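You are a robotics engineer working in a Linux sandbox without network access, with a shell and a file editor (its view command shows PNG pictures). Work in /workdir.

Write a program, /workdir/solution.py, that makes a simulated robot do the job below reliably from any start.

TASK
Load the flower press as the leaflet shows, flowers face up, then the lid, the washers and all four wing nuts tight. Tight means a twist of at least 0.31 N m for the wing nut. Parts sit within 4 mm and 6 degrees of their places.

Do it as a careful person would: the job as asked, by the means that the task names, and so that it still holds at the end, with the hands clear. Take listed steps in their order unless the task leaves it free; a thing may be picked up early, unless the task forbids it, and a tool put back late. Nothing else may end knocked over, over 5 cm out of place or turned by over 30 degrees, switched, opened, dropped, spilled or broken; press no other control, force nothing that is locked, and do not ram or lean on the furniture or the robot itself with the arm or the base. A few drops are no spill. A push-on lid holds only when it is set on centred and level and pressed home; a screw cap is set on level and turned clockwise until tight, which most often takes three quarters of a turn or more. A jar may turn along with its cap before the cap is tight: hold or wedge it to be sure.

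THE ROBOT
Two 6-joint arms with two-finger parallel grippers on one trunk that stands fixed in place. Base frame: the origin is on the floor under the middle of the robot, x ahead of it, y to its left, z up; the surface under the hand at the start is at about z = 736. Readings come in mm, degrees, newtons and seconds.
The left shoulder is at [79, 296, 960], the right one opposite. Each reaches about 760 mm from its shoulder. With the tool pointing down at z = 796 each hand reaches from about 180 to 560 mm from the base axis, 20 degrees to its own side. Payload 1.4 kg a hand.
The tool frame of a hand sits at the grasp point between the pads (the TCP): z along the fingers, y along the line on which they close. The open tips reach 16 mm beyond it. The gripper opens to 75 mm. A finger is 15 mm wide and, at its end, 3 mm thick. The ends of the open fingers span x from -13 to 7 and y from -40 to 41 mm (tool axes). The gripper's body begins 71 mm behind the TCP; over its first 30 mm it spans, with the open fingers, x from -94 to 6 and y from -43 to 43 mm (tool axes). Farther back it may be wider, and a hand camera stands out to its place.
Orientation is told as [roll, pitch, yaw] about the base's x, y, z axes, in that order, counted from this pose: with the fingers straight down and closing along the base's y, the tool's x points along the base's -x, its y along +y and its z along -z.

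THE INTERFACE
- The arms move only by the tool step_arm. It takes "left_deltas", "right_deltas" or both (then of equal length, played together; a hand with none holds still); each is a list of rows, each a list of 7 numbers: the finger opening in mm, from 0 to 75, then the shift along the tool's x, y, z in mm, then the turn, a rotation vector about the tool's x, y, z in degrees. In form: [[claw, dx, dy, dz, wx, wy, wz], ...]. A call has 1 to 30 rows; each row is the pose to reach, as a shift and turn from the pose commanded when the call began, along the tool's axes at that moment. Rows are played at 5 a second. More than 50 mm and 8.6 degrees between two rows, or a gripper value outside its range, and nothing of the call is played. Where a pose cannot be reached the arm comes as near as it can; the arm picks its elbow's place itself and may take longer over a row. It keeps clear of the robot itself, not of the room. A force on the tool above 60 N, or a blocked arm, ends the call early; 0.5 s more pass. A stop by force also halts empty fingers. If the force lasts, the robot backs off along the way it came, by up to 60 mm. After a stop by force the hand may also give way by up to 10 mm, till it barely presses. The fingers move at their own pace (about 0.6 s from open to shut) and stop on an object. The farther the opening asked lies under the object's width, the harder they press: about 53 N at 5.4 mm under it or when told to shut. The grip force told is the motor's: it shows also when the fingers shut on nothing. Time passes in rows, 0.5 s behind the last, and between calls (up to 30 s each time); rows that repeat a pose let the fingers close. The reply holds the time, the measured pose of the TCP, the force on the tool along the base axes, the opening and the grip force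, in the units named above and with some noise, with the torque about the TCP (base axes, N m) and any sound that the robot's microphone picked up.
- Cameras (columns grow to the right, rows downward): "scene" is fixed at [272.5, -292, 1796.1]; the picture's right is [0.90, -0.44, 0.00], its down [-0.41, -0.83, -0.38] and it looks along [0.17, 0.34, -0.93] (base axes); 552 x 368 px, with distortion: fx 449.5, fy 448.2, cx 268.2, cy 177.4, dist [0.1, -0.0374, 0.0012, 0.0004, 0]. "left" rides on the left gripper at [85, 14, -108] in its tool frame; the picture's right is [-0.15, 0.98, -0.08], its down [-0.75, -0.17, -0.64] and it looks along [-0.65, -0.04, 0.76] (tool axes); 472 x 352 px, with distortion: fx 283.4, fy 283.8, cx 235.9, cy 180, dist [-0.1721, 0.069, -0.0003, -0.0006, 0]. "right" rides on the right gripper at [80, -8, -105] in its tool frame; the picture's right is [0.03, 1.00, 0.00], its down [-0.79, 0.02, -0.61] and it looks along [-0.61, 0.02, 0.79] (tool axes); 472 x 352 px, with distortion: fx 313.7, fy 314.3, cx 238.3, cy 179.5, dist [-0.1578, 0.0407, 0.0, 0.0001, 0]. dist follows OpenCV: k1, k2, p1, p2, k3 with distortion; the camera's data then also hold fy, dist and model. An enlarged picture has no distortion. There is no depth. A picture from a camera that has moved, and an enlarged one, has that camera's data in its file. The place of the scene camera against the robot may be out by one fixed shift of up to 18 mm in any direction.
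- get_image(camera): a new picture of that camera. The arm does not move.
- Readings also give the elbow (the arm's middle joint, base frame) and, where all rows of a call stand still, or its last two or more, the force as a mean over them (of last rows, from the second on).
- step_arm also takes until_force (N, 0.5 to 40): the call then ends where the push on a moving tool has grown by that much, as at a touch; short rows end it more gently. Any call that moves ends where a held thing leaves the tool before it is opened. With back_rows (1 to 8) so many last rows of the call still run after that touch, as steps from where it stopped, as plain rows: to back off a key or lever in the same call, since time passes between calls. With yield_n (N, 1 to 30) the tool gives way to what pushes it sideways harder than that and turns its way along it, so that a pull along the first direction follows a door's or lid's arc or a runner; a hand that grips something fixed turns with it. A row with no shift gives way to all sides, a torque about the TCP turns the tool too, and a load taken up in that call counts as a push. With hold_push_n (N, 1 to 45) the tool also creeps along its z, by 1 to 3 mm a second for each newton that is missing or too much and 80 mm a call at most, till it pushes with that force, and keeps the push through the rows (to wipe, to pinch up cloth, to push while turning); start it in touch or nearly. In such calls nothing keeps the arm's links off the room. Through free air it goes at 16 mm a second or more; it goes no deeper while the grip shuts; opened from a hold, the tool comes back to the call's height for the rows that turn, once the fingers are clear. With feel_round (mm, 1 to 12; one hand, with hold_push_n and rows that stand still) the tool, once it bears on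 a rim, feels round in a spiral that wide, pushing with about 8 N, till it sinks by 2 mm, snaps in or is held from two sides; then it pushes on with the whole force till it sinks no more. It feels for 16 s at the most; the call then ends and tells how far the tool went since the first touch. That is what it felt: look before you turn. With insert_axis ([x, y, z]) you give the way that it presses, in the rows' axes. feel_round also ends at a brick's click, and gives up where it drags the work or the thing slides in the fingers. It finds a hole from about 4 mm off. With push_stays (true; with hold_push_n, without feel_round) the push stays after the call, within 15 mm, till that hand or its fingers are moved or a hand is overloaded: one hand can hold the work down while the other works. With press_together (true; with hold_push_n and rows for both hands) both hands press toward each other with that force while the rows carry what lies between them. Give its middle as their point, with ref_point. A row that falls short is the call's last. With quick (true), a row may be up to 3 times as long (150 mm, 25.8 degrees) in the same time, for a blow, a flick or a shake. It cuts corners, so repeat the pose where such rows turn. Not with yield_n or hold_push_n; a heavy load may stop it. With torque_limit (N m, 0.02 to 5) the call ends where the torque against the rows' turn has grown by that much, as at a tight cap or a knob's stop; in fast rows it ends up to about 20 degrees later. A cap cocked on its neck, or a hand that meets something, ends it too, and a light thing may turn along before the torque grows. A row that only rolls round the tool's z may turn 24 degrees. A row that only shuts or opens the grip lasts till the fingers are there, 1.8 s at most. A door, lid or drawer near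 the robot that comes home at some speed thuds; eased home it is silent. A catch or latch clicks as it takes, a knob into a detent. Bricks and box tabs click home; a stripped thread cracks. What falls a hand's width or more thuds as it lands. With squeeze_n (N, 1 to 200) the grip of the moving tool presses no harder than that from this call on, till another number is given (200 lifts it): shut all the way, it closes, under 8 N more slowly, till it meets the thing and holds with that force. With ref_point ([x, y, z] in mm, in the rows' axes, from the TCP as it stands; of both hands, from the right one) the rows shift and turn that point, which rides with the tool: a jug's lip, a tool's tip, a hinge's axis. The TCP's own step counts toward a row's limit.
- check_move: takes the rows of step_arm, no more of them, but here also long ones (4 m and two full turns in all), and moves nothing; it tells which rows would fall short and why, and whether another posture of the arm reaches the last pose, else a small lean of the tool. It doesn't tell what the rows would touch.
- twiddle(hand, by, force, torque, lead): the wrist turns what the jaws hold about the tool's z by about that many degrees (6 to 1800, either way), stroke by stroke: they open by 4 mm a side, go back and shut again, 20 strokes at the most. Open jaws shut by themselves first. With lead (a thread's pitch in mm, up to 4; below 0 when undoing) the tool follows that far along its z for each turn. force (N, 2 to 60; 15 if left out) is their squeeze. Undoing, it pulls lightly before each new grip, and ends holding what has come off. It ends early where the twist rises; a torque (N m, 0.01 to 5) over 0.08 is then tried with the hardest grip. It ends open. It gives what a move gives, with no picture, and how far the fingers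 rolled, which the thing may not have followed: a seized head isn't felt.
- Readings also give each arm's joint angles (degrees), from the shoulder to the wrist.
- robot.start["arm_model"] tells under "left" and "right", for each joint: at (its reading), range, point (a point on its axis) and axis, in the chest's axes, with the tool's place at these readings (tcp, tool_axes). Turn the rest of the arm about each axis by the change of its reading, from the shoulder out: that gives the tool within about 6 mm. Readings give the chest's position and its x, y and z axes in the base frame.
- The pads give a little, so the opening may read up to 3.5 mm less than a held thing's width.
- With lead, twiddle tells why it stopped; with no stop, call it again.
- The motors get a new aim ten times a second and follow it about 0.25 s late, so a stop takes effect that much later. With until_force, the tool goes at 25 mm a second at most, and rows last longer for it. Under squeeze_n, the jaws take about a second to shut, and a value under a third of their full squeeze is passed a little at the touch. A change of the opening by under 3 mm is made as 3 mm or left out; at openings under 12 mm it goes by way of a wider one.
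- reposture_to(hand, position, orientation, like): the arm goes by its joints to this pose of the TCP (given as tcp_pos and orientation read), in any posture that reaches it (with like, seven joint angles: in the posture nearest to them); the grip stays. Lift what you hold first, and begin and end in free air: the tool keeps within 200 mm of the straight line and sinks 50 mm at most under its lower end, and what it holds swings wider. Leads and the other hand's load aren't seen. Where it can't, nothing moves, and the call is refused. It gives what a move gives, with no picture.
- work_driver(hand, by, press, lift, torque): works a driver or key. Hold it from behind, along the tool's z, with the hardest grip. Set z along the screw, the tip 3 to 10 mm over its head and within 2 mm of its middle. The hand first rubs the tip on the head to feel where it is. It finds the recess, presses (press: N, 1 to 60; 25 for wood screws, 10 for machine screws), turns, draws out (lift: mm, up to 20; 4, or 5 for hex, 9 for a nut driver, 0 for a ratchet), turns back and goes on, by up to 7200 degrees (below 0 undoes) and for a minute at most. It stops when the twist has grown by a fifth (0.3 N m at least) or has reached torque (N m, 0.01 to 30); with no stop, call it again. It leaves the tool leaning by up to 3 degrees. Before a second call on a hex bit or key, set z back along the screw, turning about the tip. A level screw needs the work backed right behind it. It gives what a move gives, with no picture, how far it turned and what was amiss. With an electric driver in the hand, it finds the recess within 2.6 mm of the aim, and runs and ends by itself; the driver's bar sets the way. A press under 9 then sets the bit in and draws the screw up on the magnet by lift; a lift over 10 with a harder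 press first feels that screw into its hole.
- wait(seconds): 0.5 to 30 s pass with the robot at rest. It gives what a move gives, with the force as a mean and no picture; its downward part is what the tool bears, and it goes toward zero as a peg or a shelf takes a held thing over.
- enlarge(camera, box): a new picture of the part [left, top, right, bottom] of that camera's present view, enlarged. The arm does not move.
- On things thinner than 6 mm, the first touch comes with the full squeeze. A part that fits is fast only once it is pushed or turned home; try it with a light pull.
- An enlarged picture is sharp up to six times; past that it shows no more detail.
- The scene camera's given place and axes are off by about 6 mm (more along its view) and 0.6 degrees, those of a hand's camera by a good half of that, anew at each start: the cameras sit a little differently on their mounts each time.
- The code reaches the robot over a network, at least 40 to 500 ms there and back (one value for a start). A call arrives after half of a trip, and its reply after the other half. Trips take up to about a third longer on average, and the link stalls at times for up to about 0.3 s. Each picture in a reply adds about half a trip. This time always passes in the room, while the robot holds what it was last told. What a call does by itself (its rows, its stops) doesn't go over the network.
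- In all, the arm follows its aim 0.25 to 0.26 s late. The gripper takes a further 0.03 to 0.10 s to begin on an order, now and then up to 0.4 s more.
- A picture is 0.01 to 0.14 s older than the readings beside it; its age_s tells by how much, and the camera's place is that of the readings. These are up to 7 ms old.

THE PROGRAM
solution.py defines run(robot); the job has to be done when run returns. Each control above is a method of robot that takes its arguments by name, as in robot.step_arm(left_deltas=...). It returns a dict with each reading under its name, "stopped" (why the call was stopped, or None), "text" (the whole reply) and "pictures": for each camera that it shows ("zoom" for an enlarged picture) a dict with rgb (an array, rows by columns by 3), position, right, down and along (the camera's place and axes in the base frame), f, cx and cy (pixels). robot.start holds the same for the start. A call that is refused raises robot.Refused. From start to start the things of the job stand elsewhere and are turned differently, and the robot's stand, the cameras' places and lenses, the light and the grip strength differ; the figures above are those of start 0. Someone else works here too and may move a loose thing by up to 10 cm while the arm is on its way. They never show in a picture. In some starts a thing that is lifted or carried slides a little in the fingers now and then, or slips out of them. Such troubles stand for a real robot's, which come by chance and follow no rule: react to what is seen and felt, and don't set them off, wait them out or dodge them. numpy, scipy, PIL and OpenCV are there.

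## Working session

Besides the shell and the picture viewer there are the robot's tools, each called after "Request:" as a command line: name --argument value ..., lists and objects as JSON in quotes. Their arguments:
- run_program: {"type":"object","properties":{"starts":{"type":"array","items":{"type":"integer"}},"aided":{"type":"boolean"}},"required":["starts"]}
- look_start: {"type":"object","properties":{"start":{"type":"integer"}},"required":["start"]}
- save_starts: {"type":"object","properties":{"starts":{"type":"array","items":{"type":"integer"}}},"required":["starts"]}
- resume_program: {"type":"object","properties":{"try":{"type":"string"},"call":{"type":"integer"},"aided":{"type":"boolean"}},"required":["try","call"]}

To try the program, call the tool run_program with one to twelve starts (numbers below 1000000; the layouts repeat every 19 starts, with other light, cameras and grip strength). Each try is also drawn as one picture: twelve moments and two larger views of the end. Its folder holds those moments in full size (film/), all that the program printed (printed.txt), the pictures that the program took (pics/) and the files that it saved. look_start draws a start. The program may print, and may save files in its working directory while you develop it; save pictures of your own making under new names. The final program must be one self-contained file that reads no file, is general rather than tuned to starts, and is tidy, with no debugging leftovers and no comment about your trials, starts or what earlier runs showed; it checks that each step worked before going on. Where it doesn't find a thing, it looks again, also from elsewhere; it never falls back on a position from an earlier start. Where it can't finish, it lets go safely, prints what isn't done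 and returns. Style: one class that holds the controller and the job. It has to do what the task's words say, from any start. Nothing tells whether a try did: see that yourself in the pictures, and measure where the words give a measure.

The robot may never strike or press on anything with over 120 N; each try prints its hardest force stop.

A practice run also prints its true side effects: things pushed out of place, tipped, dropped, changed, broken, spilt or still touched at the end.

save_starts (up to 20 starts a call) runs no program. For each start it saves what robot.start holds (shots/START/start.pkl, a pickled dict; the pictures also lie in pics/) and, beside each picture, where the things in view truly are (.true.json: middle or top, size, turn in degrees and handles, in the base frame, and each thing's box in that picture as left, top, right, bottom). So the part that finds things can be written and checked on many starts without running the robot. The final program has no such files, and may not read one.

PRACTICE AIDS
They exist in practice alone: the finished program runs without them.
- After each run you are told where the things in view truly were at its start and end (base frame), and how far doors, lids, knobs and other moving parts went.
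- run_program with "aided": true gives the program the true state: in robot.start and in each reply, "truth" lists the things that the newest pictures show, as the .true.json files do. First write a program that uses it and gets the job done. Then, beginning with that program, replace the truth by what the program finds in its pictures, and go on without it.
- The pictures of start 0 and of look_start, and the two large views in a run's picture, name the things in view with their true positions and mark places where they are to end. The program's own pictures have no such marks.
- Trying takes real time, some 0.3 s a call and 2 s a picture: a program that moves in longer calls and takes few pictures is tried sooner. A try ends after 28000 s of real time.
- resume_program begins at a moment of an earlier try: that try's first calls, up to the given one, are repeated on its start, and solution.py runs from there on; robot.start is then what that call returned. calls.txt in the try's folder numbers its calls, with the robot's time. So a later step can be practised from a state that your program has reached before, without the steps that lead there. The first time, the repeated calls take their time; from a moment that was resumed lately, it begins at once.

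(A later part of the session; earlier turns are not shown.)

```bash
cd /workdir && cat src/55_find.py
```

```text
    # ------------------------------------------------------------------ finding things

    KIT = {"lid": 1, "base": 1, "card": 7, "nut": 4, "washer": 4}
    DOUBTFUL = 4
    WORKPLACE = np.array([460.0, 60.0]), np.array([320.0, 540.0])

    def survey(self, rows, arms):
        """Pictures of the table from above, in rows at these distances from the robot."""
        views = []
        for arm in arms:
            columns = range(530, 50, -90) if arm is self.left else range(0, -400, -95)
            for number, x in enumerate(rows):
                for y in columns[::(-1) ** number]:
                    self.peer(arm, np.array([x, y, self.table]), 340, 90)
                    views.append(self.look(arm))
        return views

    def loose(self, kind):
        return [thing for thing in self.things if thing.kind == kind]

    def lacks(self, kind):
        """Whether a part of a kind is unaccounted for; one that escaped many grasps may not be what it seems."""
        sure = [thing for thing in self.loose(kind) if len(thing.tried) < self.DOUBTFUL]
        return len(sure) + len(self.on_press(kind)) < self.KIT[kind]

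    def find_trays(self, views):
        """The two blue trays, the left one first."""
        top = self.overhead(views, np.array([480, 60, self.table + self.TRAY_TOP]), (320, 580), 2.0)
        blue = blur(top.tone[..., 1] - top.tone[..., 0], 0.7)
        level = 0.6 * np.percentile(blue[top.known], 93)
        found = []
        for contour in cv2.findContours((blue > level).astype(np.uint8), cv2.RETR_EXTERNAL, cv2.CHAIN_APPROX_NONE)[0]:
            box = cv2.minAreaRect(contour)
            if 105 < min(box[1]) and max(box[1]) < 175:
                corners = self.lift(top, cv2.boxPoints(box), self.table + self.TRAY_TOP)
                frame = pose(spin(wrap(bearing(corners[1] - corners[0]), 90)), np.r_[corners.mean(0)[:2], self.table])
                found.append(self.make_tray(frame, *np.ptp(apply(inverse(frame), corners), axis=0)[:2]))
        return sorted(found, key=lambda tray: -tray.frame[1, 3])

    def guesses(self, kind, views):
        """Things of a kind that the pictures may show anywhere on the table, the likeliest first."""
        middle, half = self.WORKPLACE
        if kind == "nut":
            top = self.overhead(views, np.r_[middle, self.table + 8], half, 1.5, self.press_bulk())
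            yellow = -blur(top.tone[..., 1], 1)
            yellow -= np.maximum(cv2.morphologyEx(yellow, cv2.MORPH_OPEN, disc(9)), -0.25)
            mass = blur(np.maximum(yellow - 0.08, 0) * (top.tone[..., 0] > -0.15), 5)
            peaks = np.argwhere((mass == cv2.dilate(mass, disc(9))) & (mass > 0.015))
            places = self.lift(top, peaks[np.argsort(-mass[tuple(peaks.T)]), ::-1], self.table + 8)
            return [self.make_thing(kind, pose(None, place - 8 * UP)) for place in places if place[0] < 655][:16]
        thing = self.make_thing(kind, pose(None, np.r_[middle, self.table + self.TRAY_TOP * (kind != "base")]))
        stances = [pose(spin(yaw), thing.frame[:3, 3]) for yaw in range(0, 180, 180 if kind == "washer" else 4)]
        found, unsized = [], kind in ("lid", "card") and not self.press
        for score, frame in self.scan(thing, views, stances, half, 6 + 3 * self.KIT[kind]):
            thing = self.make_thing(kind, frame)
            corners = apply(frame, self.corners(thing))
            best = sorted(views, key=lambda view: norm(view.frame[:3, 3] - frame[:3, 3])
                          - 200 * self.in_sight(view, corners).mean())
            found.append((score + self.fit(thing, best[:2], [3, 3, 1, 0, 0, 3, 0.02 * unsized]), thing))
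        self.dbg = found  # DEV
        return [thing for merit, thing in sorted(found, key=lambda pair: -pair[0]) if merit > 0.7]

    def clashes(self, thing):
        """Whether a thing would be where another is known to be."""
        place = self.middle(thing)
        for other in self.things if thing is self.press else self.others(thing):
            if other is thing or (thing is self.press and other.frame[2, 3] > self.table + 17):
                continue
            if other.kind == "tray" and thing.kind != "base":
                continue
            if other.kind in ("nut", "washer"):
                if thing.kind in ("nut", "washer") and norm((self.middle(other) - place)[:2]) < 11:
                    return True
            elif self.outside(other, place) < {"nut": -3, "washer": -3, "card": 12}.get(thing.kind, 25):
                above = {"base": np.inf, "lid": 22 if other.kind == "base" else 12}.get(thing.kind, 0.5)
                if place[2] < self.top_of(other) + above:
                    return True
        return False

    def stances(self, thing, heights):
        """Poses in which a thing may rest at its place, on ground of these heights."""
        step = {"washer": 180, "nut": 12}.get(thing.kind, 4)
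        turns = [spin(yaw) @ rot([tilt, 0, 0]) @ spin(roll)
                 for tilt, roll in thing.rests for yaw in range(0, 360 if tilt else 180, step)]
        return [self.resting(thing, turn, np.r_[self.middle(thing)[:2], height]) for height in heights for turn in turns]

    def resting(self, thing, turn, place):
        """The pose in which a thing, turned so, has its middle above a place and its lowest point level with it."""
        corners = self.corners(thing) @ turn.T
        return pose(turn, place - np.r_[(corners.min(0) + corners.max(0))[:2] / 2, corners[:, 2].min()])

    def underside(self, thing):
        """The height of the ground on which a thing rests."""
        lowest = apply(thing.frame, self.corners(thing))[:, 2].min()
        return min(self.grounds(thing), key=lambda height: abs(height - lowest))

    def grounds(self, thing):
        """The heights at which a thing may have come to rest at its place."""
        heights, bare = [], True
        for other in self.others(thing) if thing.kind not in ("base", "tray") else []:
            beyond = self.outside(other, self.middle(thing))
            if other.kind == "tray" and beyond < 5:
                levels = {"nut": [self.TRAY_FLOOR], "washer": [self.TRAY_TOP, self.TRAY_FLOOR]}
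                heights += [self.table + level for level in levels.get(thing.kind, [self.TRAY_TOP])]
                bare &= beyond > -5
            elif other.kind in ("base", "lid", "card") and beyond < 0:
                heights.append(self.top_of(other))
        return heights + [self.table] * bool(bare)

    @staticmethod
    def top_of(thing):
        return apply(thing.frame, thing.parts[1].points * thing.scale)[:, 2].mean()

    def read_face(self, card, view):
        """What a card shows, or None; turns its +x toward the flower's head or the fern's tip."""
        def detail(image):
            fine, coarse = (blur(image * seen, sigma) / (blur(seen, sigma) + 1e-6) for sigma in (2.5, 5))
            return np.float32(np.tanh(8 * (fine - coarse)) * seen)

        top = self.overhead([view], self.middle(card), 70, 1.0)
        x, y = np.mgrid[-56:57, -22:23]
        pixels = self.project(top, apply(card.frame, np.dstack([x, y, 0 * x + self.CARD]) * card.scale))
        seen, tone = self.sample(1.0 * top.known, pixels)[..., 0].round(), self.sample(top.tone, pixels)
        if hasattr(view, 'dev'): seen, tone = view.dev  # DEV
        if seen.mean() < 0.6:
            return None
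        leaves = 1.0 * (np.hypot((x + 11.5 + 8.5 * np.sign(y)) / 1.4, np.abs(y) - 8) < 5)
        petals = np.abs(np.hypot(x - 33, y) - 9.5) < 5.5
        drawings = {"daisy": leaves - petals / 2, "pansy": leaves + petals, "fern": (x > -37) & (9 * np.abs(y) < 52 - x)}
        darkness = np.pad(detail(-tone[..., 2]), 6)
        likeness, face, way = max(
            (cv2.matchTemplate(darkness, detail(drawing[::way, ::way]), cv2.TM_CCORR_NORMED).max(), face, way)
            for face, drawing in drawings.items() for way in (1, -1))
        colours = tone[seen > 0][:, :2]
        paper = np.median(colours, axis=0)
        self.dbg = likeness, paper[0] - paper[1], np.percentile(norm(colours - paper), 92), np.linalg.norm(darkness), way  # DEV
        if likeness > 0.58:
            card.frame = card.frame @ pose(spin(90 - 90 * way))
            return face
        return "spacer" if paper[0] > paper[1] and np.percentile(norm(colours - paper), 92) < 0.2 else None

    def looks_right(self, thing, view):
        """Whether a thing has its own colour where it is taken to be."""
        if thing.kind == "card":
            face = self.read_face(thing, view)
            thing.face = thing.face or face
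            return face is not None and face == thing.face
        if thing.kind not in ("nut", "washer"):
            return True
        pixels = self.project(view, apply(thing.frame, self.corners(thing)))
        blue = np.percentile(self.sample(self.tone(view), 0.8 * pixels[:, None] + 0.2 * pixels[::5])[..., 1], 15)
        self.dbg = blue  # DEV
        return (blue < -0.2) == (thing.kind == "nut")

    def spot(self, thing, views, half=18, heights=None):
        """Finds a thing near its last place in close pictures; returns how well it fits, or 0 if it is not there."""
        last, found = thing.frame, []
        small = thing.kind in ("nut", "washer")
        tilt = {"lid": 1.5, "nut": 3.0}.get(thing.kind, 0.0)
        stances = self.stances(thing, heights or [self.underside(thing)])
        for score, frame in self.scan(thing, views[:1], stances, half, 6):
            reversed_ = frame[2, 2] > 0.5 and frame[:, 0] @ last[:, 0] < 0
            thing.frame = frame @ pose(spin(180 * reversed_))
            agreeing = views[:1] + [self.aligned(view, thing) for view in views[1:]]
            support = self.fit(thing, agreeing, [2, 2, 0.3, tilt, tilt, 4], 3 if small else 5, slack=1.0)
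            print('   spot', thing.kind, '%.2f %.2f' % (score, support), self.middle(thing), '%.0f %.0f' % (bearing(thing.frame[:, 0]), lean(thing.frame))) if not found else 0  # DEV
            sure = support > max(0.58, small * (0.95 - score)) and (score > 0.3 or thing.kind != "washer")
            if sure and not self.clashes(thing) and any(self.looks_right(thing, view) for view in agreeing):
                discord = norm((agreeing[-1].frame - views[-1].frame)[:3, 3])
                found.append((support + score - discord / 100 - 0.2 * self.unlikely(thing), support, thing.frame))
        _, support, thing.frame = max(found, key=lambda entry: entry[0], default=(0, 0, last))
        return support

    def spot_askew(self, thing, views, half, least):
        """Finds a card or the lid leaning on something; tells whether it fits better so than a given share."""
        found, thing.rests = [(least, thing.frame)], self.ASKEW
        heights = {min(self.grounds(thing)), max(self.grounds(thing))}
        if self.outside(self.press, self.middle(thing)) < half:
            heights |= {self.table + 35, self.table + 60}
        for _, thing.frame in self.scan(thing, views[:1], self.stances(thing, heights), half, 12):
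            for reach in (12, 5):
                support = self.fit(thing, views, [3, 3, 4, 6, 6, 4], reach, slack=1.0)
            print('   askew %.2f %.2f' % (_, support), self.middle(thing), '%.0f %.0f' % (bearing(thing.frame[:, 0]), lean(thing.frame)))  # DEV
            if lean(thing.frame) < 45 and not self.clashes(thing) and any(self.looks_right(thing, view) for view in views):
                found.append((support, thing.frame))
        support, thing.frame = max(found, key=lambda pair: pair[0])
        thing.rests = [(0, 0)]
        return support > least

    def aligned(self, view, thing):
        """A view with its camera shifted a little, so that it shows a thing where that is taken to be."""
        for _, frame in self.scan(thing, [view], [thing.frame], 8, 1):
            return Record(**{**vars(view), "frame": shifted(view.frame, (thing.frame - frame)[:3, 3])})
        return view

    def unlikely(self, thing):
        """Whether a washer would be level with its rail but beside it, or right at the rail but lower."""
        if thing.kind != "washer":
            return False
        x, y, z = apply(inverse(self.parts_tray.frame), thing.frame[:3, 3])
        return (abs(x - self.WASHER_RAIL) < 8 and abs(y) < 105) != (abs(z - self.TRAY_TOP) < 4)

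    def close_up(self, arm, thing, margin=22):
        return self.look(arm, self.around(self.middle(thing), np.abs(self.corners(thing)[:, 0]).max() + margin))

    def inspect(self, arm, thing, half=18):
        """Looks at a thing from above and from aside; tells whether it is within a distance of its place."""
        views = []
        for yaw, slant in ((90, 0), (0, 24)):
            self.peer(arm, self.middle(thing), 265 + half, yaw, slant)
            views.append(self.close_up(arm, thing, half + 6))
        if thing.kind == "nut":
            thing.rests = self.NUT_RESTS
        heights = self.grounds(thing)
        support = self.spot(thing, views, half, heights) or self.spot(thing, views[::-1], half, heights)
        doubtful = thing.kind in ("card", "lid") and self.press and support < 0.72
        thing.askew = doubtful and self.spot_askew(thing, views, half, max(0.72, support + 0.08))
        tilt = min((tilt for tilt, _ in thing.rests), key=lambda tilt: abs(tilt - lean(thing.frame)))
        thing.rests = [rest for rest in thing.rests if rest[0] == tilt]
        return support > 0 or thing.askew

    def find_again(self, thing, half, arm=None):
        """Tells whether a loose thing is within a distance of its last place, and forgets it otherwise."""
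        there = self.inspect(arm or self.nearer_arm(self.middle(thing)), thing, half)
        if not there:
            self.forget(thing)
        return there

    def forget(self, thing):
        self.things = [other for other in self.things if other is not thing]

    def nearer_arm(self, place):
        return min(self.arms, key=lambda arm: norm(place[:2] - arm.shoulder[:2]))

    def take_stock(self, kinds, rows, arms=None):
        """Looks over the table for the trays and for the missing things of these kinds."""
        views = self.survey(rows, arms or self.arms)
        for tray in self.find_trays(views):
            known = [other for other in self.loose("tray") if self.outside(other, tray.frame[:3, 3]) < 50]
            if known:
                self.relocate(known[0], tray.frame)
            else:
                self.things.append(tray)
        for kind in kinds:
            on_lid = [self.make_thing(kind, self.press.frame @ pose(None, [x, y, 60]))
                      for x, y in product((-52, 0, 52), (-20, 20)) if self.on_press("lid")]
            for thing in self.guesses(kind, views) + on_lid if self.lacks(kind) else []:
                if self.lacks(kind) and not self.clashes(thing):
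                    if self.inspect(self.nearer_arm(self.middle(thing)), thing, 25):
                        self.things.append(thing)
            if kind == "card" and self.loose(kind) and not self.press:
                self.rescale(np.median([card.scale for card in self.loose(kind)]) - 0.01)

    def rescale(self, scale):
        self.scale = scale
        for thing in self.things:
            if thing.kind != "tray":
                thing.scale = scale
```

```bash
cd /workdir && cat src/60_hands.py
```

```text
    # ------------------------------------------------------------------ grasping

    SQUEEZE = {"card": 7, "lid": 50, "washer": 20, "nut": 25, "base": 25, "tray": 50}
    WIDTHS = {"card": (43, 55), "lid": (19, 27), "washer": (13.5, 19), "nut": (1.2, 34), "base": (1.5, 68),
              "tray": (1.5, 7)}
    BARRED = 200.0

    def clearance(self, tool, claw, held=None):
        """How much room the hand has beside it in a pose; its fingertips may just touch the ground."""
        hand = self.hand_at(shifted(tool, 3 * UP), claw)
        points = apply(hand.frame, self.hand_points(claw))
        room = points[:, 2].min() - self.table
        for other in self.others(held):
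            near = points[self.outside(other, points) < 25]
            if len(near):
                room = min(room, self.distance(other, near), self.distance(hand, apply(other.frame, self.corners(other))))
        return room

    def strain(self, arm, tool, claw, held=None):
        """A cost for a pose that grows as reach and room get tight, and passes BARRED where they fail."""
        reach = min(self.solve(arm, shifted(tool, height * UP))[1] for height in (0, 45))
        if reach < 3:
            return 2 * self.BARRED - reach
        room = self.clearance(tool, claw, held)
        return 20 / min(reach, 25) + (10 / min(room, 5) if room > 2 else self.BARRED + 10 - 5 * room)

    def holds(self, thing):
        """Ways to take a thing: the spot under the fingertips, the hand's yaw against the thing's,
        how far ahead of the spot the fingers are, their pitch, roll and opening, and a cost."""
        around = range(0, 360, 15)
        if thing.kind == "tray":
            rim = thing.parts[1].points[:, 0].mean()
            return [((rim, y, 5), yaw, 0, 0, 0, 26, 0) for y in (-70, 0, 70) for yaw in (-90, 90)]
        if thing.kind == "base" and any(part.kind == "lid" for part in self.fitted):
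            return [((0, 0, 67), yaw, 0, pitch, 0, 45, pitch / 10) for yaw, pitch in product(around, (0, 20))]
        if thing.kind == "base":
            pairs = product((-52, 52), (0, 180), (0, 15, 30))
            return ([((x, 0, 54), yaw, 0, pitch, 0, 75, pitch / 20) for x, yaw, pitch in pairs]
                    + [((x, y, 58), yaw, 0, 35, 0, 26, 12) for x, y in self.STUDS for yaw in around[::2]])
        if thing.kind == "card" and thing.askew:
            return [((0, 0, low), yaw, ahead, pitch, 0, claw, low + abs(ahead + 13) / 5 + abs(pitch - 5) / 3)
                    for low, yaw, ahead, pitch, claw in product((-4.5, -0.4), (0, 180), (-13, 0, -26), (5, -10, 20), (68, 60))]
        if thing.kind == "card" and thing.frame[2, 3] > self.table + 17:
            return [((0, 0, 1), yaw, -13, 5, 0, 68, 0) for yaw in (0, 180)]
        if thing.kind == "card":
            return [((0, 0, low), yaw, -13, pitch, roll, 68, low + abs(roll) + abs(pitch - 5))
                    for low, yaw, pitch, roll in product((-4.5, -2, -0.4), (0, 180), (5, -10, 20), (0, -3, 3))
                    if low < -1 or not roll]
        if thing.kind == "lid":
            return [((0, 0, 17), yaw, 0, pitch, 0, 50, pitch / 10 + abs(wrap(yaw - 90, 180)) / 60)
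                    for yaw, pitch in product(around, range(0, 45, 8))]
        if thing.kind == "washer":
            return [((0, 0, low), yaw, 0, pitch, roll, 32, low + pitch / 5 + abs(roll) / 3)
                    for low, yaw, pitch, roll in product((-4.5, -0.4), around, range(0, 45, 8), (0, -7, 7))
                    if low < -1 or not roll]
        if lean(thing.frame) < 45:
            return [((0, 0, low), yaw, ahead, pitch, 0, 18, low / 3 + pitch / 5)
                    for (low, ahead), yaw, pitch in product(((6.5, 14), (9, 13), (11.5, 12)), (0, 180), (0, 15, 30))]
        to_stand_up = [(90, pitch, (45 - pitch) / 5) for pitch in (27, 36, 45) if lean(thing.frame) - pitch < 77]
        to_lay_better = [(yaw, pitch, 9 + pitch / 10) for yaw, pitch in product((-90, 90), (0, 20, 35))]
        by_wing_tips = [((0, 0, 13), yaw, 0, pitch, 0, claw, cost + (claw < 45))
                        for (yaw, pitch, cost), claw in product(to_stand_up + to_lay_better, (39, 45))]
        return by_wing_tips + [((0, 0, 9), yaw + half, 0, pitch, 0, 30 + abs(yaw) / 4, 18 + abs(yaw) / 5 + pitch / 10)
                               for yaw, half, pitch in product(range(-60, 61, 20), (0, 180), (0, 20, 35))]

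    def grasp_pose(self, thing, spot, yaw, ahead, pitch, roll):
        """The tool's pose for one of a thing's holds; beside a lying nut the fingertips touch the ground."""
        if thing.askew:
            return thing.frame @ self.grasp_pose(self.make_thing(thing.kind, np.eye(4)), spot, yaw, ahead, pitch, roll)
        yaw += bearing(thing.frame[:, 0])
        place = apply(thing.frame, np.multiply(spot, thing.scale)) + spin(yaw)[:, 0] * ahead
        lowest = place[2] if lean(thing.frame) < 45 else apply(thing.frame, self.corners(thing))[:, 2].min() - 0.4
        tool = self.aimed(place, yaw, pitch, roll, point=(0.5 + pitch / 18, 0, 10))
        return shifted(tool, UP * (lowest - apply(tool, [(6.5, 0, 16), (-12, 0, 16)])[:, 2].min()))

    def choose_grasp(self, thing, errand):
        """The best hand and grasp for a thing, or None; errand gives the cost of what follows."""
        best, least = None, self.BARRED
        for *hold, claw, cost in sorted(self.holds(thing), key=lambda hold: hold[-1]):
            tool = self.grasp_pose(thing, *hold)
            cost += 3 * thing.tried.count(hold)
            for arm in self.arms if cost + 2.8 < least else ():
                total = cost + self.strain(arm, tool, claw)
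                if total < least:
                    total += errand(arm, thing, inverse(tool) @ thing.frame)
                if total < least:
                    best, least = Record(arm=arm, hold=hold, claw=claw), total
        print('grasp', thing.kind, self.middle(thing), best and (best.arm.name, best.hold, best.claw, '%.1f' % least))  # DEV
        return best

    def seize(self, thing, grasp):
        """Closes a hand on a thing, unless the thing is no longer where it was."""
        def goal(height=0):
            return shifted(self.grasp_pose(thing, *grasp.hold), height * UP)

        def seen(reach):
            view = self.close_up(arm, thing, 10)
            slant = norm(unit(self.middle(thing) - view.frame[:3, 3])[:2])
            return self.best_fit(thing, self.nearby(thing), [view], [2, 2, 1.5 * slant ** 5, 0, 0, 3], reach) > 0.5

        arm, expected = grasp.arm, thing.frame
        self.travel(arm, goal(35), grasp.claw)
        self.anchor(arm)
        there = seen(8) if thing.kind == "tray" or thing.askew else self.spot(thing, [self.close_up(arm, thing)])
        if not there or self.apart(thing, expected, thing.frame) > 12 or thing.frame[:, 0] @ expected[:, 0] < 0:
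            return False
        self.move(arm, goal(22), goal(1), step=5)
        for attempt in range(4):
            if not seen(4):
                break
            self.settle(arm, goal(), within=0.7, angle=1.0, tries=4)
            print('   settled', gap(goal(), self.hand(arm)), arm.q)  # DEV
            if attempt and norm(gap(goal(), self.hand(arm))[:3]) < attempt + 0.3:
                return self.close_on(arm, thing)
        self.move(arm, shifted(self.hand(arm), 35 * UP))
        return False

    def close_on(self, arm, thing):
        """Shuts a hand and notes how the thing has come to sit in it; tells whether it met the thing."""
        for rows in (4, 1, 1, 1):
            if self.opening(arm) - self.grip(arm, 0, rows, squeeze_n=self.SQUEEZE[thing.kind]) < 0.5:
                break
        middle, starts, tilt = self.middle(thing), self.nearby(thing), 5 * (thing.kind == "nut")
        if tilt:
            starts = [pose(spin(yaw), middle) @ shifted(thing.frame, -middle) for yaw in (0, -15, 15, -30, 30)]
        spread = [2, 2, 0.1 + tilt / 10, tilt, tilt, 3 + tilt]
        self.best_fit(thing, starts, [self.close_up(arm, thing, 10)], spread, 4, enough=0.85)
        thing.taken_at, thing.width = self.hand(arm), self.opening(arm)
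        thing.grip = thing.first_grip = inverse(thing.taken_at) @ thing.frame
        print('  seized', self.opening(arm), gap(self.hand(arm), self.grasp_pose(thing, *thing.tried[-1])))  # DEV
        least, most = self.WIDTHS[thing.kind]
        if least <= thing.width <= most:
            return True
        self.let_go(arm)
        return False

    def pick_up(self, thing, errand):
        """Lifts a thing; returns the arm that holds it, or None once the thing has been looked for anew."""
        grasp = self.choose_grasp(thing, errand)
        thing.tried.append(grasp and grasp.hold)
        if grasp and self.seize(thing, grasp):
            arm = grasp.arm
            arm.held, arm.load = thing, np.r_[UP * (thing.kind == "lid"), 0, 0, 0]
            if self.move(arm, shifted(self.hand(arm), 25 * UP), step=5) and self.see_held(arm):
                return arm
            if self.opening(arm) > 1.2:
                self.move(arm, shifted(thing.taken_at, 2 * UP), step=5)
            self.let_go(arm)
        if self.find_again(thing, 30):
            barred = thing.tried[-2:] == [None, None]
            stubborn = len(thing.tried) % 3 == 0 and self.underside(thing) < self.table + 8
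            if thing.kind in ("nut", "washer") and (barred or stubborn):
                self.draw_clear(thing)
                self.find_again(thing, 30)
            elif thing.kind == "card" and barred:
                self.shift_tray(self.tray_berth(self.press.frame))
        return None

    def draw_clear(self, thing):
        """Draws a small thing that no grasp fits into the open, with the fingertips on top of it."""
        place, last, choices = self.middle(thing), thing.frame, [(self.BARRED, None, None, None)]
        for way in (40 * spin(angle)[:, 0] for angle in range(0, 360, 20)):
            lane = place + 5 * UP * (thing.kind == "washer") + np.outer((0.3, 0.6, 1, 1.3), way)
            thing.frame = shifted(last, way)
            if min(self.distance(other, lane) for other in self.others(thing)) > 4:
                stuck, remote = self.choose_grasp(thing, lambda *_: 0) is None, abs(place[0] + way[0] - 380)
                for arm, yaw, pitch in product(self.arms, range(0, 360, 30), (0, 25, 50)):
                    tool = self.aimed(place + 3 * UP, yaw, pitch, point=(min(pitch, 6), 0, 16))
                    cost = sum(self.strain(arm, shifted(tool, shift), 6, thing) for shift in (0, way))
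                    choices.append((cost + 40 * stuck + pitch / 5 + remote / 10, arm, shifted(tool, -7 * UP), way))
        _, arm, tool, way = min(choices, key=lambda choice: choice[0])
        thing.frame = last
        print('draw', '%.1f' % _, way, tool is not None and (bearing(-tool[:, 0]), lean(tool)))  # DEV
        if arm and self.travel(arm, shifted(tool, 30 * UP), 6):
            self.move(arm, tool, shifted(tool, way), shifted(tool, way + 30 * UP), step=4)
            thing.frame = shifted(last, 0.6 * way)

    def still_holds(self, arm):
        """Whether the fingers are as far apart as when they closed on what they hold."""
        return abs(self.opening(arm) - arm.held.width) < 0.5 + 0.3 * min(arm.held.width, 10)

    def see_held(self, arm, views=None):
        """Measures how a thing sits in the fingers; tells whether it is still there, about as it was taken."""
        thing, tool = arm.held, self.hand(arm)
        thing.frame = tool @ thing.grip
        if not self.still_holds(arm):
            return False
        views = views or [self.close_up(arm, thing, 12)]
        starts = [tool @ nudged(thing.grip, np.array([x, 0, 0, 0, pitch, 0]))
                  for pitch, x in product((0, -10, 10), (0, -2.5, 2.5, -5, 5))]
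        support = self.best_fit(thing, starts, views, (2.5, 1, 2.5, 1.5, 3, 2), 4, tool)
        print('   held %.2f %d' % (support, self.tries), gap(inverse(tool) @ thing.frame, thing.grip), self.opening(arm))  # DEV
        if support > 0.55:
            thing.grip = inverse(tool) @ thing.frame
        return support > 0.55 and norm(gap(thing.grip, thing.first_grip)[3:5]) < 25

    def let_go(self, arm):
        """Opens a hand a little and draws it up."""
        if arm.held:
            arm.held.frame = self.hand(arm) @ arm.held.grip
        self.grip(arm, min(75, max(self.opening(arm) + 12, 18)))
        arm.held, arm.load = None, np.zeros(6)
        self.move(arm, shifted(self.hand(arm), 35 * UP), step=8)

    def fetch(self, kind, face, errand):
        """Gets a loose thing of a kind into a hand, wherever it has got to; returns that arm."""
        searches = 0
        for _ in range(30):
            choice = [thing for thing in self.loose(kind) if thing.face == face]
            if all(len(thing.tried) >= self.DOUBTFUL + 2 * searches for thing in choice):
                searches += 1
                if searches > 3:
                    break
                self.take_stock([kind], [(500,), (250, 420, 590), (300, 470)][searches - 1])
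                continue
            thing = min(choice, key=lambda thing: thing.frame[0, 3] + 3 * lean(thing.frame) + 150 * len(thing.tried))
            if lean(thing.frame) > 45:
                self.set_aside(thing)
                continue
            arm = self.pick_up(thing, errand)
            if arm:
                return arm
        raise RuntimeError(f"no {face or kind} could be {'picked up' if choice else 'found'}")

    def set_aside(self, nut, reserved=()):
        """Puts a nut on a free spot near the robot, as nearly upright as the hand can turn it."""
        arm = self.pick_up(nut, lambda arm, *_: 5 * (arm is self.left))
        if arm:
            nut.tried = []
            self.put_down(arm, self.berth(arm, nut, reserved))

    def berth(self, arm, nut, reserved):
        """The tool's pose for setting a nut down; should it stay on its side, the next grasp can stand it up."""
        def placed(tilt, yaw=0, spot=np.zeros(3)):
            return self.resting(nut, spin(yaw) @ rot([tilt, 0, 0]), spot) @ inverse(nut.grip)

        def drop(tilt):
            return max(0.0, -apply(placed(tilt), self.hand_points(44))[:, 2].min())

        def awkward(tilt):
            pitch, roll = placed(tilt)[2, :2]
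            return max(0, pitch - 0.56, -pitch - 0.72, abs(roll) - 0.2, drop(tilt) / 40 - 0.1)

        tilt = min((0, 10, 20, 28, 35, 41, 96, 118), key=awkward)
        spots = np.array(list(product(range(220, 420, 20), range(-380, 400, 20), [self.table + drop(tilt) + 0.5])))
        room = np.min([self.outside(other, spots) for other in (*self.others(nut), *reserved)], axis=0)
        stretch = np.abs(norm((spots - arm.shoulder)[:, :2]) - 290)
        at_trunk = (spots[:, 0] < 290) & (np.abs(spots[:, 1]) < 190)
        merit = np.minimum(room, 55) - (stretch / 35) ** 2 - 25 * (spots[:, 1] > -130) - 25 * at_trunk
        choices = []
        for rank, spot in enumerate(spots[np.argsort(-merit)[:40:2]]):
            for yaw in range(0, 360, 15):
                cost = rank / 5 + self.strain(arm, placed(tilt, yaw, spot), 44, nut)
                if tilt > 30 and cost < self.BARRED:
                    cost += min(self.strain(arm, self.aimed(spot + 15 * UP, yaw + 90, 45), 45, nut), 50)
                choices.append((cost, placed(tilt, yaw, spot)))
            if min(cost for cost, _ in choices) < rank + 8:
                break
        print('  berth', tilt, '%.1f' % drop(tilt), rank, *[(c, t[:3, 3], bearing(-t[:, 0])) for c, t in [min(choices, key=lambda pair: pair[0])]])  # DEV
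        return min(choices, key=lambda pair: pair[0])[1]

    def put_down(self, arm, tool):
        """Lets go of the held thing with the hand in a pose, and looks where it has come to rest."""
        thing = arm.held
        if self.travel(arm, shifted(tool, 15 * UP)) and self.move(arm, tool, step=4):
            self.settle(arm, tool, within=(3, 3, 0.8), angle=2, tries=2)
        self.let_go(arm)
        self.find_again(thing, 25, arm)
```

```bash
cd /workdir && cat src/70_arrange.py src/80_load.py
```

```text
    # ------------------------------------------------------------------ bringing the work within reach

    def footprint(self, thing, frame):
        half = np.abs(self.corners(thing)).max(0)
        steps = np.linspace(-1, 1, 13)
        return apply(frame, np.array([*product(steps, (-1, 1), [0]), *product((-1, 1), steps, [0])]) * half)

    def route(self, thing, goal):
        """Poses by which a thing slides to a goal, as clear of the other large things as may be."""
        fixed = [other for other in self.others(thing) if other.kind in ("tray", "base", "lid", "card")
                 and self.outside(thing, self.middle(other)) > 0]
        whole, routes = gap(goal, thing.frame), []
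        for share, aside, turn in product((0.3, 0.6, 0.9), range(-90, 91, 15), (0, 0.3, 0.7)):
            via = nudged(thing.frame, whole * np.repeat([share, turn], 3) + [0, aside, 0, 0, 0, 0])
            poses = [nudged(start, gap(end, start) * k / 8)
                     for start, end in ((thing.frame, via), (via, goal)) for k in range(1, 9)]
            prints = np.array([self.footprint(thing, frame) for frame in poses])
            room = np.min([np.full(16, 25)] + [self.outside(other, prints).min(1) for other in fixed], axis=0)
            routes.append((np.exp(-room / 6).sum() + abs(aside) / 100, poses))
        return min(routes, key=lambda pair: pair[0])[1]

    def drag(self, thing, goal):
        """Clears the way, then slides a thing toward a goal for as far as one grasp allows."""
        def reached(arm, grip):
            return [*(self.solve(arm, frame @ inverse(grip))[1] > 3 for frame in route), False].index(False)

        def in_way(nut):
            room = [self.outside(ghost, self.middle(nut)) for ghost in (thing, *swept[1:])]
            cramped = room[-1] < 45 + lean(nut.frame) / 2 and None not in nut.tried
            return room[0] > 0 and (min(room[1:]) < 32 or cramped)

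        route = self.route(thing, goal)
        swept = [Record(parts=thing.parts, scale=thing.scale, frame=frame) for frame in route]
        for _ in range(10):
            for nut in sorted(filter(in_way, self.loose("nut")), key=lambda nut: len(nut.tried))[:1]:
                self.set_aside(nut, swept)
        grasp = self.choose_grasp(thing, lambda arm, _, grip: len(route) - reached(arm, grip))
        thing.tried.append(grasp and grasp.hold)
        if grasp and self.seize(thing, grasp):
            arm = grasp.arm
            steps = route[:max(1, reached(arm, thing.grip))]
            level = [shifted(frame, UP * (thing.frame - frame)[2, 3]) for frame in steps]
            tools = [frame @ inverse(thing.grip) for frame in level]
            self.move(arm, *tools, step=8)
            for _ in range(3):
                short = gap(tools[-1], self.hand(arm))[:2]
                print('  dragged', gap(tools[-1], self.hand(arm)))  # DEV
                if norm(short) > 8 and self.opening(arm) > thing.width / 2:
                    arm.load[:2] += np.clip(0.15 * short, -5, 5)
                    self.move(arm, tools[-1], step=8)
            arm.load = np.zeros(6)
            self.relocate(thing, self.hand(arm) @ thing.grip)
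            self.let_go(arm)
            thing.tried = []

    def relocate(self, thing, frame):
        """Notes that a thing has slid to a new pose, with all that lies on it."""
        frame = pose(spin(bearing(frame[:, 0])), np.r_[frame[:2, 3], thing.frame[2, 3]])
        for other in self.others(thing):
            if other.kind not in ("tray", "base") and self.outside(thing, self.middle(other)) < 0:
                other.frame = frame @ inverse(thing.frame) @ other.frame
        thing.frame = frame

    def room_at(self, site):
        """How far the press would stand from the tray of parts and from a loose lid."""
        fixed = [thing for thing in self.things if thing.kind in ("tray", "lid") and thing is not self.card_tray]
        return min(self.outside(thing, self.footprint(self.press, site)).min() for thing in fixed)

    def loading_site(self):
        """A pose of the press in which both hands can set parts on it."""
        choices = []
        for x, y, yaw in product(range(310, 350, 5), range(-60, 130, 10), (45, 55, 62)):
            site = pose(spin(yaw), [x, y, self.table])
            cost = 2 * abs(x - 340) + abs(y + 10) + 2 * abs(yaw - 55)
            choices.append((cost + 8 * max(22 - self.room_at(site), 0), site))
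        return min(choices, key=lambda pair: pair[0])[1]

    def turning_site(self):
        """A pose of the press in which each hand can turn two nuts while the other one braces."""
        shoulders = np.where(self.STUDS[:, :1] > 0, self.left.shoulder[:2], self.right.shoulder[:2])
        choices = []
        for x, y, yaw in product(range(330, 375, 5), range(-40, 90, 10), range(100, 120, 5)):
            site, studs = pose(spin(yaw), [x, y, self.table]), self.STUDS @ spin(yaw)[:2, :2].T + [x, y]
            faults = [297 - studs[:, 0].min(), norm(studs - shoulders).max() - 460, y - 7 * (yaw - 98)]
            cost = abs(x - 355) + abs(y) / 2 + 2 * abs(yaw - 115) + 20 * np.maximum(faults, 0).sum()
            choices.append((cost + 4 * max(12 - self.room_at(site), 0), site))
        return min(choices, key=lambda pair: pair[0])[1]

    def tray_berth(self, site):
        """The nearest pose of the card tray in which all cards are in reach and the press has room."""
        tray = self.card_tray
        cards = np.array([card.frame[:3, 3] for card in self.loose("card") if self.outside(tray, card.frame[:3, 3]) < 0]
                         + [tray.frame[:3, 3]])
        choices = []
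        for x, y in product(range(-260, 1, 10), range(-150, 200, 10)):
            frame = shifted(tray.frame, [x, y, 0])
            edge = self.footprint(tray, frame)
            faults = [norm((cards + [x, y, 0] - self.left.shoulder)[:, :2]).max() - 490,
                      125 - norm(edge - site[:3, 3]).min(), 190 - edge[:, 0].min(), frame[1, 3] - 410,
                      5 * (20 - self.outside(self.press, edge).min())]
            choices.append((np.hypot(x, y) + 20 * np.maximum(faults, 0).sum(), frame))
        return min(choices, key=lambda pair: pair[0])[1]

    def shift_tray(self, goal):
        """Slides the card tray toward a pose, for as long as that brings it nearer."""
        tray, before = self.card_tray, np.inf
        for attempt in range(4):
            off = norm(self.footprint(tray, goal) - self.footprint(tray, tray.frame)).max()
            if off < 25 or (attempt > 1 and off > before - 8):
                return
            before = off
            self.drag(tray, goal)
            self.take_stock([], [tray.frame[0, 3] - 30], [self.left])

    def shift_press(self, site, placed):
        """Slides the press toward a site, with either end first, until it is placed well enough."""
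        for _ in range(7):
            if placed():
                return
            self.drag(self.press, site @ pose(spin(180 * (site[:, 0] @ self.press.frame[:, 0] < 0))))
            self.find_press()
        raise RuntimeError("the press could not be slid within reach")

    def find_press(self):
        """Finds the press again, with a hand that is free."""
        arm = self.nearer_arm(self.press.frame[:3, 3])
        arm = self.other(arm) if arm.held else arm
        if not any(self.inspect(arm, self.press, half) for half in (40, 130, 200)):
            raise RuntimeError("the press is no longer to be found")

    def measure_press(self):
        """Gets the kit's size and the press's height from pictures all around."""
        views = []
        for arm in self.arms:
            for yaw, slant in ((90, 0), (0, 30), (45, 42), (135, 18)):
                self.peer(arm, self.middle(self.press), 230, yaw, slant)
                views.append(self.close_up(arm, self.press))
        for reach in (5, 2):
            support = self.fit(self.press, views, [2, 2, 1.5, 0, 0, 2, 0.02], reach)
        print('measure', support, self.scale, self.press.scale, self.press.frame[:3, 3] - self.table * UP)  # DEV
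        if support < 0.7:
            self.press.scale, self.press.frame[2, 3] = self.scale, self.table
            self.find_press()
        self.rescale(self.press.scale)
        return support >= 0.7
    # ------------------------------------------------------------------ loading the press

    PROBES = [(0, 0), (0, 0), (1.2, 0), (-1.2, 0), (0, 1), (0, -1), (2.4, 0), (-2.4, 0)]

    def seats(self, kind, place, face):
        """The poses on the press in which a part may end; all flowers point the same way."""
        yaws = range(0, 360, 180 if kind in ("card", "lid") else 15)
        flowers = [part for part in self.fitted if part.face not in (None, "spacer")]
        if flowers and face not in (None, "spacer"):
            yaws = [bearing(flowers[0].seat[:, 0])]
        return [pose(spin(yaw), np.multiply(place, self.scale)) for yaw in yaws]

    def install(self, kind, place, face=None):
        """Fetches a part and sets it on the press, until it is seen to sit there."""
        def best_seat(arm, thing, grip):
            claw = {"card": 60, "lid": 36, "washer": 28, "nut": 18}[kind]
            tools = [shifted(self.press.frame @ seat @ inverse(grip), 7 * UP) for seat in seats]
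            costs = [self.strain(arm, tool, claw, thing) for tool in tools]
            return min(costs), seats[np.argmin(costs)]

        seats = self.seats(kind, place, face)
        for _ in range(6):
            arm = self.fetch(kind, face, lambda *how: best_seat(*how)[0])
            part = arm.held
            part.seat = best_seat(arm, part, part.grip)[1]
            if self.lower_onto_studs(arm, part):
                self.let_go(arm)
            elif self.opening(arm) > 1.5:
                self.put_down(arm, part.taken_at)
                self.find_press()
                continue
            else:
                self.let_go(arm)
            last = part.frame
            arrived = norm(gap(last, self.press.frame @ part.seat)[:2]) < 15
            if arrived and any(self.sits(arm, part, yaw) for yaw in (None, 0, 90)):
                self.forget(part)
                self.fitted.append(part)
                if kind == "lid":
                    on_top = [solid(apply(part.seat, piece.points * self.scale) / self.scale) for piece in part.parts]
                    self.press.parts = on_top + self.press.parts
                self.mark(face or kind)  # DEV
                return
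            part.frame = last
            self.find_again(part, 50, arm)
        raise RuntimeError(f"the {face or kind} could not be set on the press")

    def lower_onto_studs(self, arm, part):
        """Threads the held part past the tips of the studs and dowels; tells whether it got to its seat."""
        release = part.seat[2, 3] + {"card": 4.5, "washer": 5.5}.get(part.kind, 0.0)
        gates = np.multiply([self.STUD_TOP] + [self.DOWEL_TOP] * (part.kind == "card"), self.scale)
        if not self.approach(arm, part, gates[0]):
            return False
        self.move(arm, self.over_seat(part, gates[0] + 10), step=5)
        for gate, probes in zip(gates, (self.PROBES, [None] + self.PROBES)):
            if not any(self.pass_gate(arm, part, gate, max(gate - 9, release), probe) for probe in probes):
                return False
        if release < gates[-1] - 10:
            self.bring(arm, part, release, 1.2)
        return True

    def approach(self, arm, part, height):
        """Carries the held part to where the press shows past it; tells whether both are seen there."""
        for _ in range(4):
            before = self.press.frame
            self.travel(arm, self.lookout(arm, part, height))
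            self.anchor(arm)
            part.frame = self.hand(arm) @ part.grip
            if not self.still_holds(arm):
                return False
            if not self.see_press(arm):
                self.find_press()
            elif norm(gap(self.press.frame, before)) < 6:
                self.press.sighted = self.press.frame
                return self.see_both(arm, part, height)
        return False

    def line_up(self, arm, part, gate, aside):
        """Brings the held part just above tips of a height; returns how far off it stays, or None if it is lost."""
        off, damping = np.zeros(6), 0.0
        for _ in range(5):
            if not self.still_holds(arm):
                return None
            self.bring(arm, part, gate + 2, 0.4, aside - damping * np.r_[off[:2], 0])
            if not self.see_both(arm, part, gate):
                return None
            before, off = off, gap(self.over_seat(part, gate + 2, aside) @ part.grip, part.frame)
            damping = 0.4 * (off[:2] @ before[:2] < 0)
            print('   off', off)  # DEV
            if norm(off[:2]) + abs(off[5]) * (part.kind in ("card", "lid")) < (0.9 if part.kind == "card" else 0.6):
                break
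        return np.r_[off[:2], 0]

    def pass_gate(self, arm, part, gate, below, probe):
        """Lowers the held part, lined up anew if a probe is given; tells whether it went past tips of a height."""
        aside = np.zeros(3)
        if probe is None:
            self.bring(arm, part, gate + 2, 0.4)
        else:
            aside = spin(bearing(self.hand(arm)[:, 0])) @ np.r_[probe, 0]
            off = self.line_up(arm, part, gate, aside)
            if off is None:
                return False
            aside -= off / 2
        self.bring(arm, part, max(gate - 1.5, below), 0.55, aside)
        self.bring(arm, part, below, 1.5, aside)
        if part.kind == "lid" and (self.hand(arm) - self.over_seat(part, below))[2, 3] > 5:
            tool = self.over_seat(part, below, aside)
            stirs = [np.r_[spin(45 * k)[:, 0] * (1 + k / 12), 0, 0, np.sin(1.3 * k) * k / 15] for k in range(25)]
            self.move(arm, *(nudged(tool, stir) for stir in stirs), tool)
            print('   stirred', gap(self.over_seat(part, below), self.hand(arm)))  # DEV
        if not self.see_both(arm, part, gate):
            return False
        corners = apply(inverse(self.press.frame) @ part.frame, part.parts[0].points * [1, 1, 0] * part.scale)
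        height = corners[:, 2].max() if part.kind == "card" else corners[:, 2].mean()
        centred = norm(corners.mean(0)[:2] - part.seat[:2, 3]) < 2 + (probe is None)
        print('  gate %.1f %.1f' % (height - gate, below - gate), gap(inverse(self.press.frame) @ part.frame, part.seat), self.ft(arm), self.n)  # DEV
        if height < gate - 4 or (centred and height < below + 2.5):
            return True
        self.bring(arm, part, gate + 4, 2, aside)
        return False

    def over_seat(self, part, height, aside=(0, 0, 0)):
        """The tool's pose that has the held part at a height above the press's foot."""
        frame = shifted(self.press.frame @ part.seat, aside + UP * (height - part.seat[2, 3]))
        return frame @ inverse(part.grip)

    def bring(self, arm, part, height, within, aside=(0, 0, 0)):
        goal = self.over_seat(part, height, aside)
        if norm(gap(goal, self.hand(arm))[:3]) > 5:
            self.move(arm, goal, step=2.5)
        angle = within * np.array([1.5, 1.5, 0.8]) if part.kind in ("card", "lid") else 2.5
        self.settle(arm, goal, part.grip[:3, 3], (within, within, max(within, 0.8)), angle, int(1.7 / within ** 2) + 1)
        print('   bring %.1f' % height, gap(goal @ part.grip, self.hand(arm) @ part.grip), self.n)  # DEV

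    def lookout(self, arm, part, height):
        """A pose near the one over the seat from which the camera sees the studs past the held part."""
        studs = self.STUDS * self.scale if part.kind in ("card", "lid") else [part.seat[:2, 3]]
        marks = apply(self.press.frame, [(x + dx, y + dy, z * self.scale) for (x, y), dx, dy, z
                                         in product(studs, (-3, 3), (-3, 3), (60, 68, 75))])
        lens, choices = self.lenses[arm.name], []
        for x, y, z in product(*[(0, -12, 12, -40, 40, -60, 60)] * 2, (10, 22)) if part.kind != "card" else [(0, 0, 10)]:
            tool = self.over_seat(part, height + z, self.press.frame[:3, :3] @ [x, y, 0])
            view = Record(rgb=lens["rgb"], f=lens["f"], centre=np.array([lens["cx"], lens["cy"]]),
                          frame=tool @ arm.mount, tool=tool, opening=self.opening(arm))
            part.frame = tool @ part.grip
            seen = self.in_sight(view, marks) & ~self.hides(part, view.frame[:3, 3], marks, 1)
            choices.append((seen.mean() - norm([x, y, z]) / 200 - (self.solve(arm, tool)[1] < 3), tool))
        return max(choices, key=lambda pair: pair[0])[1]

    def see_both(self, arm, part, height):
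        """Measures the held part and the press in the same pictures; tells whether the part is still held."""
        large = part.kind in ("card", "lid")
        part.frame, target = self.hand(arm) @ part.grip, self.over_seat(part, height - 6) @ part.grip
        views = [self.look(arm, np.vstack([self.around(apply(frame, (x, 0, 0)), 40 if large else 20)
                                           for frame in (part.frame, target)])) for x in ((-55, 55) if large else (0,))]
        if not self.see_held(arm, views):
            return False
        if part.kind == "lid":
            self.press.frame = self.press.sighted
            self.fit(self.press, views + [self.look(arm)], [0.7, 0.7, 0.2, 0, 0, 0.15], 2.5)
        elif not self.see_press(arm):
            return False
        elif large:
            self.fit(self.press, views, [1, 1, 0.2, 0, 0, 0], 2)
        else:
            stud = self.make_thing("stud", self.press.frame @ pose(None, part.seat[:3, 3] * [1, 1, 0]))
            support = self.fit(stud, views, [0.6, 0.6, 0, 0, 0, 0], 2)
            print('   stud %.2f' % support, apply(inverse(self.press.frame), stud.frame[:3, 3])[:2] - part.seat[:2, 3], self.press.frame[2, 3] - self.table)  # DEV
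            if support > 0.5:
                part.seat = pose(part.seat, [*apply(inverse(self.press.frame), stud.frame[:3, 3])[:2], part.seat[2, 3]])
        return True

    def see_press(self, arm):
        """Follows the press in a wide picture; tells whether it is still about where it was.

        Behind a held card or lid too little of it shows to tell its turn.
        """
        view, last = self.look(arm), self.press.frame
        turn = {"card": 0.0, "lid": 0.1}.get(arm.held and arm.held.kind, 2.0)
        if self.fit(self.press, [view], [3, 3, 0.2 + 0.4 * turn, 0, 0, turn], 6) > 0.66 + 0.03 * turn:
            self.press.frame[2, 3] = np.clip(self.press.frame[2, 3], self.table - 2, self.table + 2)
            return True
        self.press.frame = last
        return turn > 1 and self.spot(self.press, [view]) > 0

    def sits(self, arm, part, yaw):
        """Whether a part that was let go lies on its seat, seen from where the hand is or with it at a yaw."""
        part.frame = self.press.frame @ part.seat
        if yaw is None:
            self.move(arm, self.raised(arm, self.hand(arm)))
        else:
            self.peer(arm, self.middle(part), 240, yaw, 24)
        if not (self.see_press(arm) or self.inspect(arm, self.press, 40 if yaw is None else 110)):
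            return False
        part.frame = seat = self.press.frame @ part.seat
        if part.kind == "nut":
            return self.see_nut(arm, part)
        view = self.close_up(arm, part, 12)
        support = self.fit(part, [view], [1.5, 1.5, 0.5, 1, 2, 2], 4)
        there = support > 0.66 and self.looks_right(part, view)
        print('   support %.2f' % support)  # DEV
        off = gap(part.frame, seat)
        print('  sits', there, off)  # DEV
        return there and norm(off[:3]) < 3.5 and lean(part.frame) < (9 if part.kind == "washer" else 3)
```

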